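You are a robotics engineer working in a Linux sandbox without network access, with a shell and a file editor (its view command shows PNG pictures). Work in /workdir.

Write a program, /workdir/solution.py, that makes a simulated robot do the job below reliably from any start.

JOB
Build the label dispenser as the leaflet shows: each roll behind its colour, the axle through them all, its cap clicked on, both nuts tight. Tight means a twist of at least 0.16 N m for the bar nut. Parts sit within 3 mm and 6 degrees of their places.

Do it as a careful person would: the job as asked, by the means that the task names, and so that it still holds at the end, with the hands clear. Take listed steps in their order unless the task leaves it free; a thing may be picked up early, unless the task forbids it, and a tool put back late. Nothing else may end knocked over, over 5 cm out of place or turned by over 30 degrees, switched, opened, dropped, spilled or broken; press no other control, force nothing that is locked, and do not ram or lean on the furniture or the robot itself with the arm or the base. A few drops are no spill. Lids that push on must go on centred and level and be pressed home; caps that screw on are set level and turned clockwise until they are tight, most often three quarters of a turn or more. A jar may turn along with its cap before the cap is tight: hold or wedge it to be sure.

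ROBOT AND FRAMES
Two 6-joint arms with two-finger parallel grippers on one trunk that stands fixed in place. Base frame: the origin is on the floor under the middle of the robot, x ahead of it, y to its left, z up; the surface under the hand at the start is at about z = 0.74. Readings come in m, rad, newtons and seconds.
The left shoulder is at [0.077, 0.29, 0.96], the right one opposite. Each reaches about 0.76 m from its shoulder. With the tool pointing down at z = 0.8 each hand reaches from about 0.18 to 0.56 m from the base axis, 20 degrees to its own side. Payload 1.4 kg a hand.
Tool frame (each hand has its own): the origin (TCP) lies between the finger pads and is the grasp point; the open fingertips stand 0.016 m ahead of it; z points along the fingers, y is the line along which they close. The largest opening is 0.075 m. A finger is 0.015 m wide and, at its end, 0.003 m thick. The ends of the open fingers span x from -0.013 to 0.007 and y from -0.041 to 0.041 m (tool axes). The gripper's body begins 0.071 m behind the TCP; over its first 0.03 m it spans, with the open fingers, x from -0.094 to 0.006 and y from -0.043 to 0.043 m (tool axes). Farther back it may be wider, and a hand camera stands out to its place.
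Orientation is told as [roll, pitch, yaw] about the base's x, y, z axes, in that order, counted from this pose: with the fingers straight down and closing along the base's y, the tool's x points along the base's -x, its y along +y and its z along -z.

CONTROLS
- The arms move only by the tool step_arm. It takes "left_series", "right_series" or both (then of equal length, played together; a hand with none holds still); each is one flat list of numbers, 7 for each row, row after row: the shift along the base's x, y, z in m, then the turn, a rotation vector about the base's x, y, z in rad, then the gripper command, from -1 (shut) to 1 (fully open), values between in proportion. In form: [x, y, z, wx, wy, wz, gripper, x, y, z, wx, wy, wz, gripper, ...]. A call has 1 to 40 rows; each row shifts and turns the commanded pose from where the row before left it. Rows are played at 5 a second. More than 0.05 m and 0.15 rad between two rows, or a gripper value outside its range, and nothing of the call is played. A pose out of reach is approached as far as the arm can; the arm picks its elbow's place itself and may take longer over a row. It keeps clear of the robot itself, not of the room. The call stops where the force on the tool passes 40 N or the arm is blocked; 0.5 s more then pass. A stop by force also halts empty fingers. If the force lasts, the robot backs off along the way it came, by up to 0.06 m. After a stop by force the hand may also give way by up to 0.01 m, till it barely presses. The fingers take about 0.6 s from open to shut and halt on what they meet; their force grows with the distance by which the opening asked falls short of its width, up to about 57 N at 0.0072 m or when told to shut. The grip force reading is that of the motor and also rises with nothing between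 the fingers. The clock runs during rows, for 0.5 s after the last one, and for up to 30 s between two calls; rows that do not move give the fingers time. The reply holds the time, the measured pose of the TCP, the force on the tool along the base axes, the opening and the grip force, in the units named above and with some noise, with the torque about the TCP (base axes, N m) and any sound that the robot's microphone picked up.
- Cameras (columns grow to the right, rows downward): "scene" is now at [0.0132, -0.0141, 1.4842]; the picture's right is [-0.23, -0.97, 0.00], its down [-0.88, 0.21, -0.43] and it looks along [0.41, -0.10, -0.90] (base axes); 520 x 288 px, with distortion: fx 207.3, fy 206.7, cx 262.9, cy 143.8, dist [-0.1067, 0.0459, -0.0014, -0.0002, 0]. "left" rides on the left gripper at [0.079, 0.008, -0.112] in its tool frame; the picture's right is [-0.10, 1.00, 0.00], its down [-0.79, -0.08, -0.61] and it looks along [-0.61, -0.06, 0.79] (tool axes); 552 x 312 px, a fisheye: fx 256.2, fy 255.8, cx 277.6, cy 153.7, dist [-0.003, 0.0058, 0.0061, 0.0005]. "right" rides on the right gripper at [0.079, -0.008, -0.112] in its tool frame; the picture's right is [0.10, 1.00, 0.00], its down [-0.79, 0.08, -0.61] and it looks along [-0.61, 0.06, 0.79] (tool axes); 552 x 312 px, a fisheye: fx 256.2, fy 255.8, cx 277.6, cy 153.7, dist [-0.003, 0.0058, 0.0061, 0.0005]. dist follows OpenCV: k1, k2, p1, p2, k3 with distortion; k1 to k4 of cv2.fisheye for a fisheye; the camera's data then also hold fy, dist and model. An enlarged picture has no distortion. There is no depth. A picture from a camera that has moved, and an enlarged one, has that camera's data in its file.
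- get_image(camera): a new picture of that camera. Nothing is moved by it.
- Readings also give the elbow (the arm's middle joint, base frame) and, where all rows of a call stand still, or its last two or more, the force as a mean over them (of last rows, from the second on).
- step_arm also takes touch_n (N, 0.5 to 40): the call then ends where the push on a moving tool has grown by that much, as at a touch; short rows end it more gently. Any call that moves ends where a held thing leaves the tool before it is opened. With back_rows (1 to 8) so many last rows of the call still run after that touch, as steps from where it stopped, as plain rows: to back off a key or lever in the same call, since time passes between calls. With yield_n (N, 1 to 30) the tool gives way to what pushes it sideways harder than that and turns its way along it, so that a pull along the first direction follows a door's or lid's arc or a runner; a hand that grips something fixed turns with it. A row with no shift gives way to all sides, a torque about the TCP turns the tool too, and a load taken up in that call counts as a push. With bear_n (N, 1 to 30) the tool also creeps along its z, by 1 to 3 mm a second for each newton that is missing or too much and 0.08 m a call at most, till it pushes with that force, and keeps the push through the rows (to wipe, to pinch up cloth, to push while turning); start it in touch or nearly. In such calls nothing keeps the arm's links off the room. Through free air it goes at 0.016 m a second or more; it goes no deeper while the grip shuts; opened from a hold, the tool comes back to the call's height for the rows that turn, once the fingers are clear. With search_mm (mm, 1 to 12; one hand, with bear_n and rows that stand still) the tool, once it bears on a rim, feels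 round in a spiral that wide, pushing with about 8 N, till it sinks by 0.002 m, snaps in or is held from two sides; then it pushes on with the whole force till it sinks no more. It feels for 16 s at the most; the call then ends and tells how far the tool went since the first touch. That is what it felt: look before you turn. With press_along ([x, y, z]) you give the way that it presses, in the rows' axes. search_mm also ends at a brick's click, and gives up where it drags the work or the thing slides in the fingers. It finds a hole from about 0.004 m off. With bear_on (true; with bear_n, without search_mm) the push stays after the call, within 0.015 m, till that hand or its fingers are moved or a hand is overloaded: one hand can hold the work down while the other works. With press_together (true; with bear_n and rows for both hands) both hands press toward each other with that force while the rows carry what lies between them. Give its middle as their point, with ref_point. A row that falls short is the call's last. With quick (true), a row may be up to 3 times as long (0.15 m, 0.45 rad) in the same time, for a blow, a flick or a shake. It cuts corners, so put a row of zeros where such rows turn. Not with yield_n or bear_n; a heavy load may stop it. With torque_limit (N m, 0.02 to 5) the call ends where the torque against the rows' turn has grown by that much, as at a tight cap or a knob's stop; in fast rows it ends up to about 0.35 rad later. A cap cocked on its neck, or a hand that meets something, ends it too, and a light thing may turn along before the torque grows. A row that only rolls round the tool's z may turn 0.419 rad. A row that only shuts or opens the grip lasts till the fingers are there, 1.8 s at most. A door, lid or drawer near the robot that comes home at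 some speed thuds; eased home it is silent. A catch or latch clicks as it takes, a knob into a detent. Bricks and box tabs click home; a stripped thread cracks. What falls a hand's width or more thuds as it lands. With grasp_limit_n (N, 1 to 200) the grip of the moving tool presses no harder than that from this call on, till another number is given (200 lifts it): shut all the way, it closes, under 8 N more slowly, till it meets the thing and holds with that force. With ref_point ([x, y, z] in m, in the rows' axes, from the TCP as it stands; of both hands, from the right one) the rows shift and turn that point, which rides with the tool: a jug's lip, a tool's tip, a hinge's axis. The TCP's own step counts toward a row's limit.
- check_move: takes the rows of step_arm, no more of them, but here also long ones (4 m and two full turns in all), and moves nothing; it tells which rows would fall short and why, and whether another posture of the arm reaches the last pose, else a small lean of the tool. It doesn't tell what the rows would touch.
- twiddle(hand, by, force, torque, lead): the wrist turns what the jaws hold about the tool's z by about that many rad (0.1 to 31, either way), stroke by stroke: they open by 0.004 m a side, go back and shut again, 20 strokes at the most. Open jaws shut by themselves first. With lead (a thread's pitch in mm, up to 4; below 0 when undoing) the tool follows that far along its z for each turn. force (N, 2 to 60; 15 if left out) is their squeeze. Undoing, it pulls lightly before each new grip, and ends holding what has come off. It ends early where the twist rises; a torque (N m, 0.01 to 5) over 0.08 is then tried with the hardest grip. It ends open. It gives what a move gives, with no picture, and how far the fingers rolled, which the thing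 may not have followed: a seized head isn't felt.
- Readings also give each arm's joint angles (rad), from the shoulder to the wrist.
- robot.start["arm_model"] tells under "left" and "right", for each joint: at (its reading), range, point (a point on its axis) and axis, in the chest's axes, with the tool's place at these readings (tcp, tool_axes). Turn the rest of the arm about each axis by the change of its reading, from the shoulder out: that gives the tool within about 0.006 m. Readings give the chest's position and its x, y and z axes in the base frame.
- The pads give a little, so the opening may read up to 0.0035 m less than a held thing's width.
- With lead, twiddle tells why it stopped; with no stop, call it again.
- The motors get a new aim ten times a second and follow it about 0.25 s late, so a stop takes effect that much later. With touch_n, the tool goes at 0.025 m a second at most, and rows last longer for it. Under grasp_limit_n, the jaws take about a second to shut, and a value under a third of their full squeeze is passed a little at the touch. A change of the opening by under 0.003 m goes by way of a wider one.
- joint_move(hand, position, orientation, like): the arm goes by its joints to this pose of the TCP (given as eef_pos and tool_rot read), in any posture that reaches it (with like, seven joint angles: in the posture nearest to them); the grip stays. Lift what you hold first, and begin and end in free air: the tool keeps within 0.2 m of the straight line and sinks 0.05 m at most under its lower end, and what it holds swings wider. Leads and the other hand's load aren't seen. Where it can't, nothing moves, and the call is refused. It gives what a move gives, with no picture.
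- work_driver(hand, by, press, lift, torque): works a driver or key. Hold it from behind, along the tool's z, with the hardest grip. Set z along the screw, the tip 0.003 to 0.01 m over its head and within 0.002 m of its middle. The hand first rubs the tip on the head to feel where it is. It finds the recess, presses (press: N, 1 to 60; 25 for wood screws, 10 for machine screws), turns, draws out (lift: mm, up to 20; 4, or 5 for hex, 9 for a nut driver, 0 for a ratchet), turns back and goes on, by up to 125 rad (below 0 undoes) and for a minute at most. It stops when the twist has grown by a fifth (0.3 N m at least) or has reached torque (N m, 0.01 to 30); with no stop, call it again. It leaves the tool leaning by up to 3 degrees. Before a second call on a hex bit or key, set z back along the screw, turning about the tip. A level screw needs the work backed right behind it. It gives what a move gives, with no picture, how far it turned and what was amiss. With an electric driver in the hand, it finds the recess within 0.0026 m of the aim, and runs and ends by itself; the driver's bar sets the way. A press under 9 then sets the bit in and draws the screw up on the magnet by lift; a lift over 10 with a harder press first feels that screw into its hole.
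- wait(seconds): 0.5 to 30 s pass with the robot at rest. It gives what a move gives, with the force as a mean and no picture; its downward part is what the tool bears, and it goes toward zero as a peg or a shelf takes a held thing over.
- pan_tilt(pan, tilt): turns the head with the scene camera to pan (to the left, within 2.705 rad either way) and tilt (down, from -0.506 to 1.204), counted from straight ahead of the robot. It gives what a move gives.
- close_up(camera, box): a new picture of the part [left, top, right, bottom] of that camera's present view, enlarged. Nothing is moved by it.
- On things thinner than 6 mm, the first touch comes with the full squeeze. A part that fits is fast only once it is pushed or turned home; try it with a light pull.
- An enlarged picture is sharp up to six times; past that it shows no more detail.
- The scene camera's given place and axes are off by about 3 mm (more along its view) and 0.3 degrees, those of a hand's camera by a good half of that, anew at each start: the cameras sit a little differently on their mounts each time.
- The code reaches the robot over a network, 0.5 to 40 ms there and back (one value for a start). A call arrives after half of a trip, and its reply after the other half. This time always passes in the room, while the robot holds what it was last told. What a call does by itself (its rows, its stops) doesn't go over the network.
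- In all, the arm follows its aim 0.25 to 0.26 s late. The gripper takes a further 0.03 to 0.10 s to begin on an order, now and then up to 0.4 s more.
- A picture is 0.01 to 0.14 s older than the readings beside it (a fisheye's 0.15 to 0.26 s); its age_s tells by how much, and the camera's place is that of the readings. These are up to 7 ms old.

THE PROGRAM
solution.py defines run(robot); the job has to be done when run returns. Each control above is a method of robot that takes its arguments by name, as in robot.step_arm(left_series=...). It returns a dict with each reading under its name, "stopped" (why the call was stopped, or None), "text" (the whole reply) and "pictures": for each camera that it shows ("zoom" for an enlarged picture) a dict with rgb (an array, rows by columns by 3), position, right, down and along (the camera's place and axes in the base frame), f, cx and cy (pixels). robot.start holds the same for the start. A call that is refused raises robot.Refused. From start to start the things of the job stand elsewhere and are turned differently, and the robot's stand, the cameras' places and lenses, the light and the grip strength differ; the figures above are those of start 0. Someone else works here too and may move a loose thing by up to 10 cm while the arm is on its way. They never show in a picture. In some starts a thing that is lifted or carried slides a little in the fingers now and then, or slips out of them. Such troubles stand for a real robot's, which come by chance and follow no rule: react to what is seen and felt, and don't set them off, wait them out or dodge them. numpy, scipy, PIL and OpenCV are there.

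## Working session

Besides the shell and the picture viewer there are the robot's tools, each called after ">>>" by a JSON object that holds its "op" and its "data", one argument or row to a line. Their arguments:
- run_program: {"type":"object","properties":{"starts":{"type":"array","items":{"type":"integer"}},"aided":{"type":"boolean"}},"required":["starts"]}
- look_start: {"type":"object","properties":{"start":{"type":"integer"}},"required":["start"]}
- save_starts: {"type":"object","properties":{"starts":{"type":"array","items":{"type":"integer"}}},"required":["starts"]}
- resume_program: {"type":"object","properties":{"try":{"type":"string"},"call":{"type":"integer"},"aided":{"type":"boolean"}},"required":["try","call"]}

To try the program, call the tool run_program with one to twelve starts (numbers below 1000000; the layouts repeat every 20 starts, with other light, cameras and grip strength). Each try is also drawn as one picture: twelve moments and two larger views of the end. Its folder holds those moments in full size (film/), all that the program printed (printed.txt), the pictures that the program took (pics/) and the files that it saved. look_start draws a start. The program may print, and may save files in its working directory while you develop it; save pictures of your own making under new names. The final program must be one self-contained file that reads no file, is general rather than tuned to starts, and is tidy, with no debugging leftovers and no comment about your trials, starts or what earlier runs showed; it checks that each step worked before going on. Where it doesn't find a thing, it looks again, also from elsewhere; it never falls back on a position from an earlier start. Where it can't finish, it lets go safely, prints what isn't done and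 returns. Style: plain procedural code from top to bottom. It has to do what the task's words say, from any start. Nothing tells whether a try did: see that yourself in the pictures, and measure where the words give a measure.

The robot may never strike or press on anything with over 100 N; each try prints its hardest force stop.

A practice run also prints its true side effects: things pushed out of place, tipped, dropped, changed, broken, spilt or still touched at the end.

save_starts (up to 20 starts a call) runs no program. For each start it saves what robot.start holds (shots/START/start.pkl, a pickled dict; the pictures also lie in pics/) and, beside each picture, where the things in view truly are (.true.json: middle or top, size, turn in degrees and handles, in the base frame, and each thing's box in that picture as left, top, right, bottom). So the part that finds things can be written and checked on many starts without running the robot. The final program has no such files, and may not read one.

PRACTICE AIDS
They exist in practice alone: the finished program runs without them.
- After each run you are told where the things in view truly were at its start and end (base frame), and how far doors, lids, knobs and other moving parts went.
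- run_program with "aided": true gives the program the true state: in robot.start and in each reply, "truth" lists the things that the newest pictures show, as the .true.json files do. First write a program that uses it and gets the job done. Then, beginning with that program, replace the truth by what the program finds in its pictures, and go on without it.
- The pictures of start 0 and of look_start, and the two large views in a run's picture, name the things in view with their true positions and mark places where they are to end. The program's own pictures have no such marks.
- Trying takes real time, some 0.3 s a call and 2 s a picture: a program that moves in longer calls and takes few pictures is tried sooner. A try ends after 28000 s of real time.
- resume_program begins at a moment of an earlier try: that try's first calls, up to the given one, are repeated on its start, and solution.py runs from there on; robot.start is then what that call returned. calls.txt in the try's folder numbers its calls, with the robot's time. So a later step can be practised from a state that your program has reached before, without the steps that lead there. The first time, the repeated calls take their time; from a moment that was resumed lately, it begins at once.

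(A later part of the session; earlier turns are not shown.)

View /workdir/runs/040_start149/film.png

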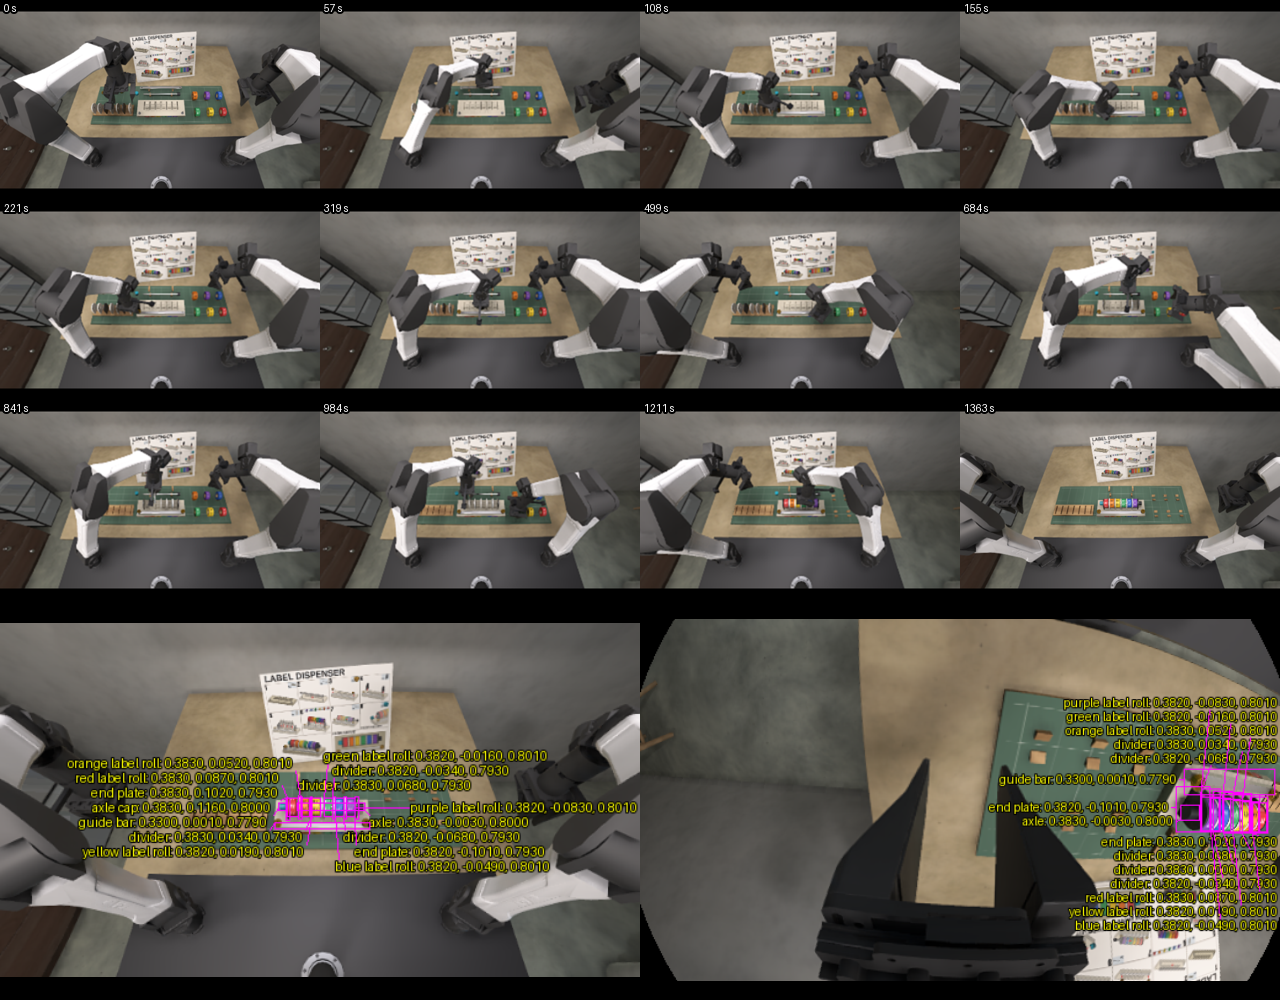

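```bash
cd /workdir && head -5 runs/040_start149/calls.txt | cut -c1-220; for s in 144 147 149 152; do echo == $s; wc -l < runs/040_start$s/calls.txt; grep -inE "thud|left the|leaves|stopp" runs/040_start$s/calls.txt | cut -c1-220 | head -8; done
```

```text
1 2.8 s step_arm
2 4.0 s step_arm
3 4.0 s close_up
4 4.0 s close_up
5 4.1 s close_up
== 144
954
== 147
1062
== 149
1166
== 152
952
```

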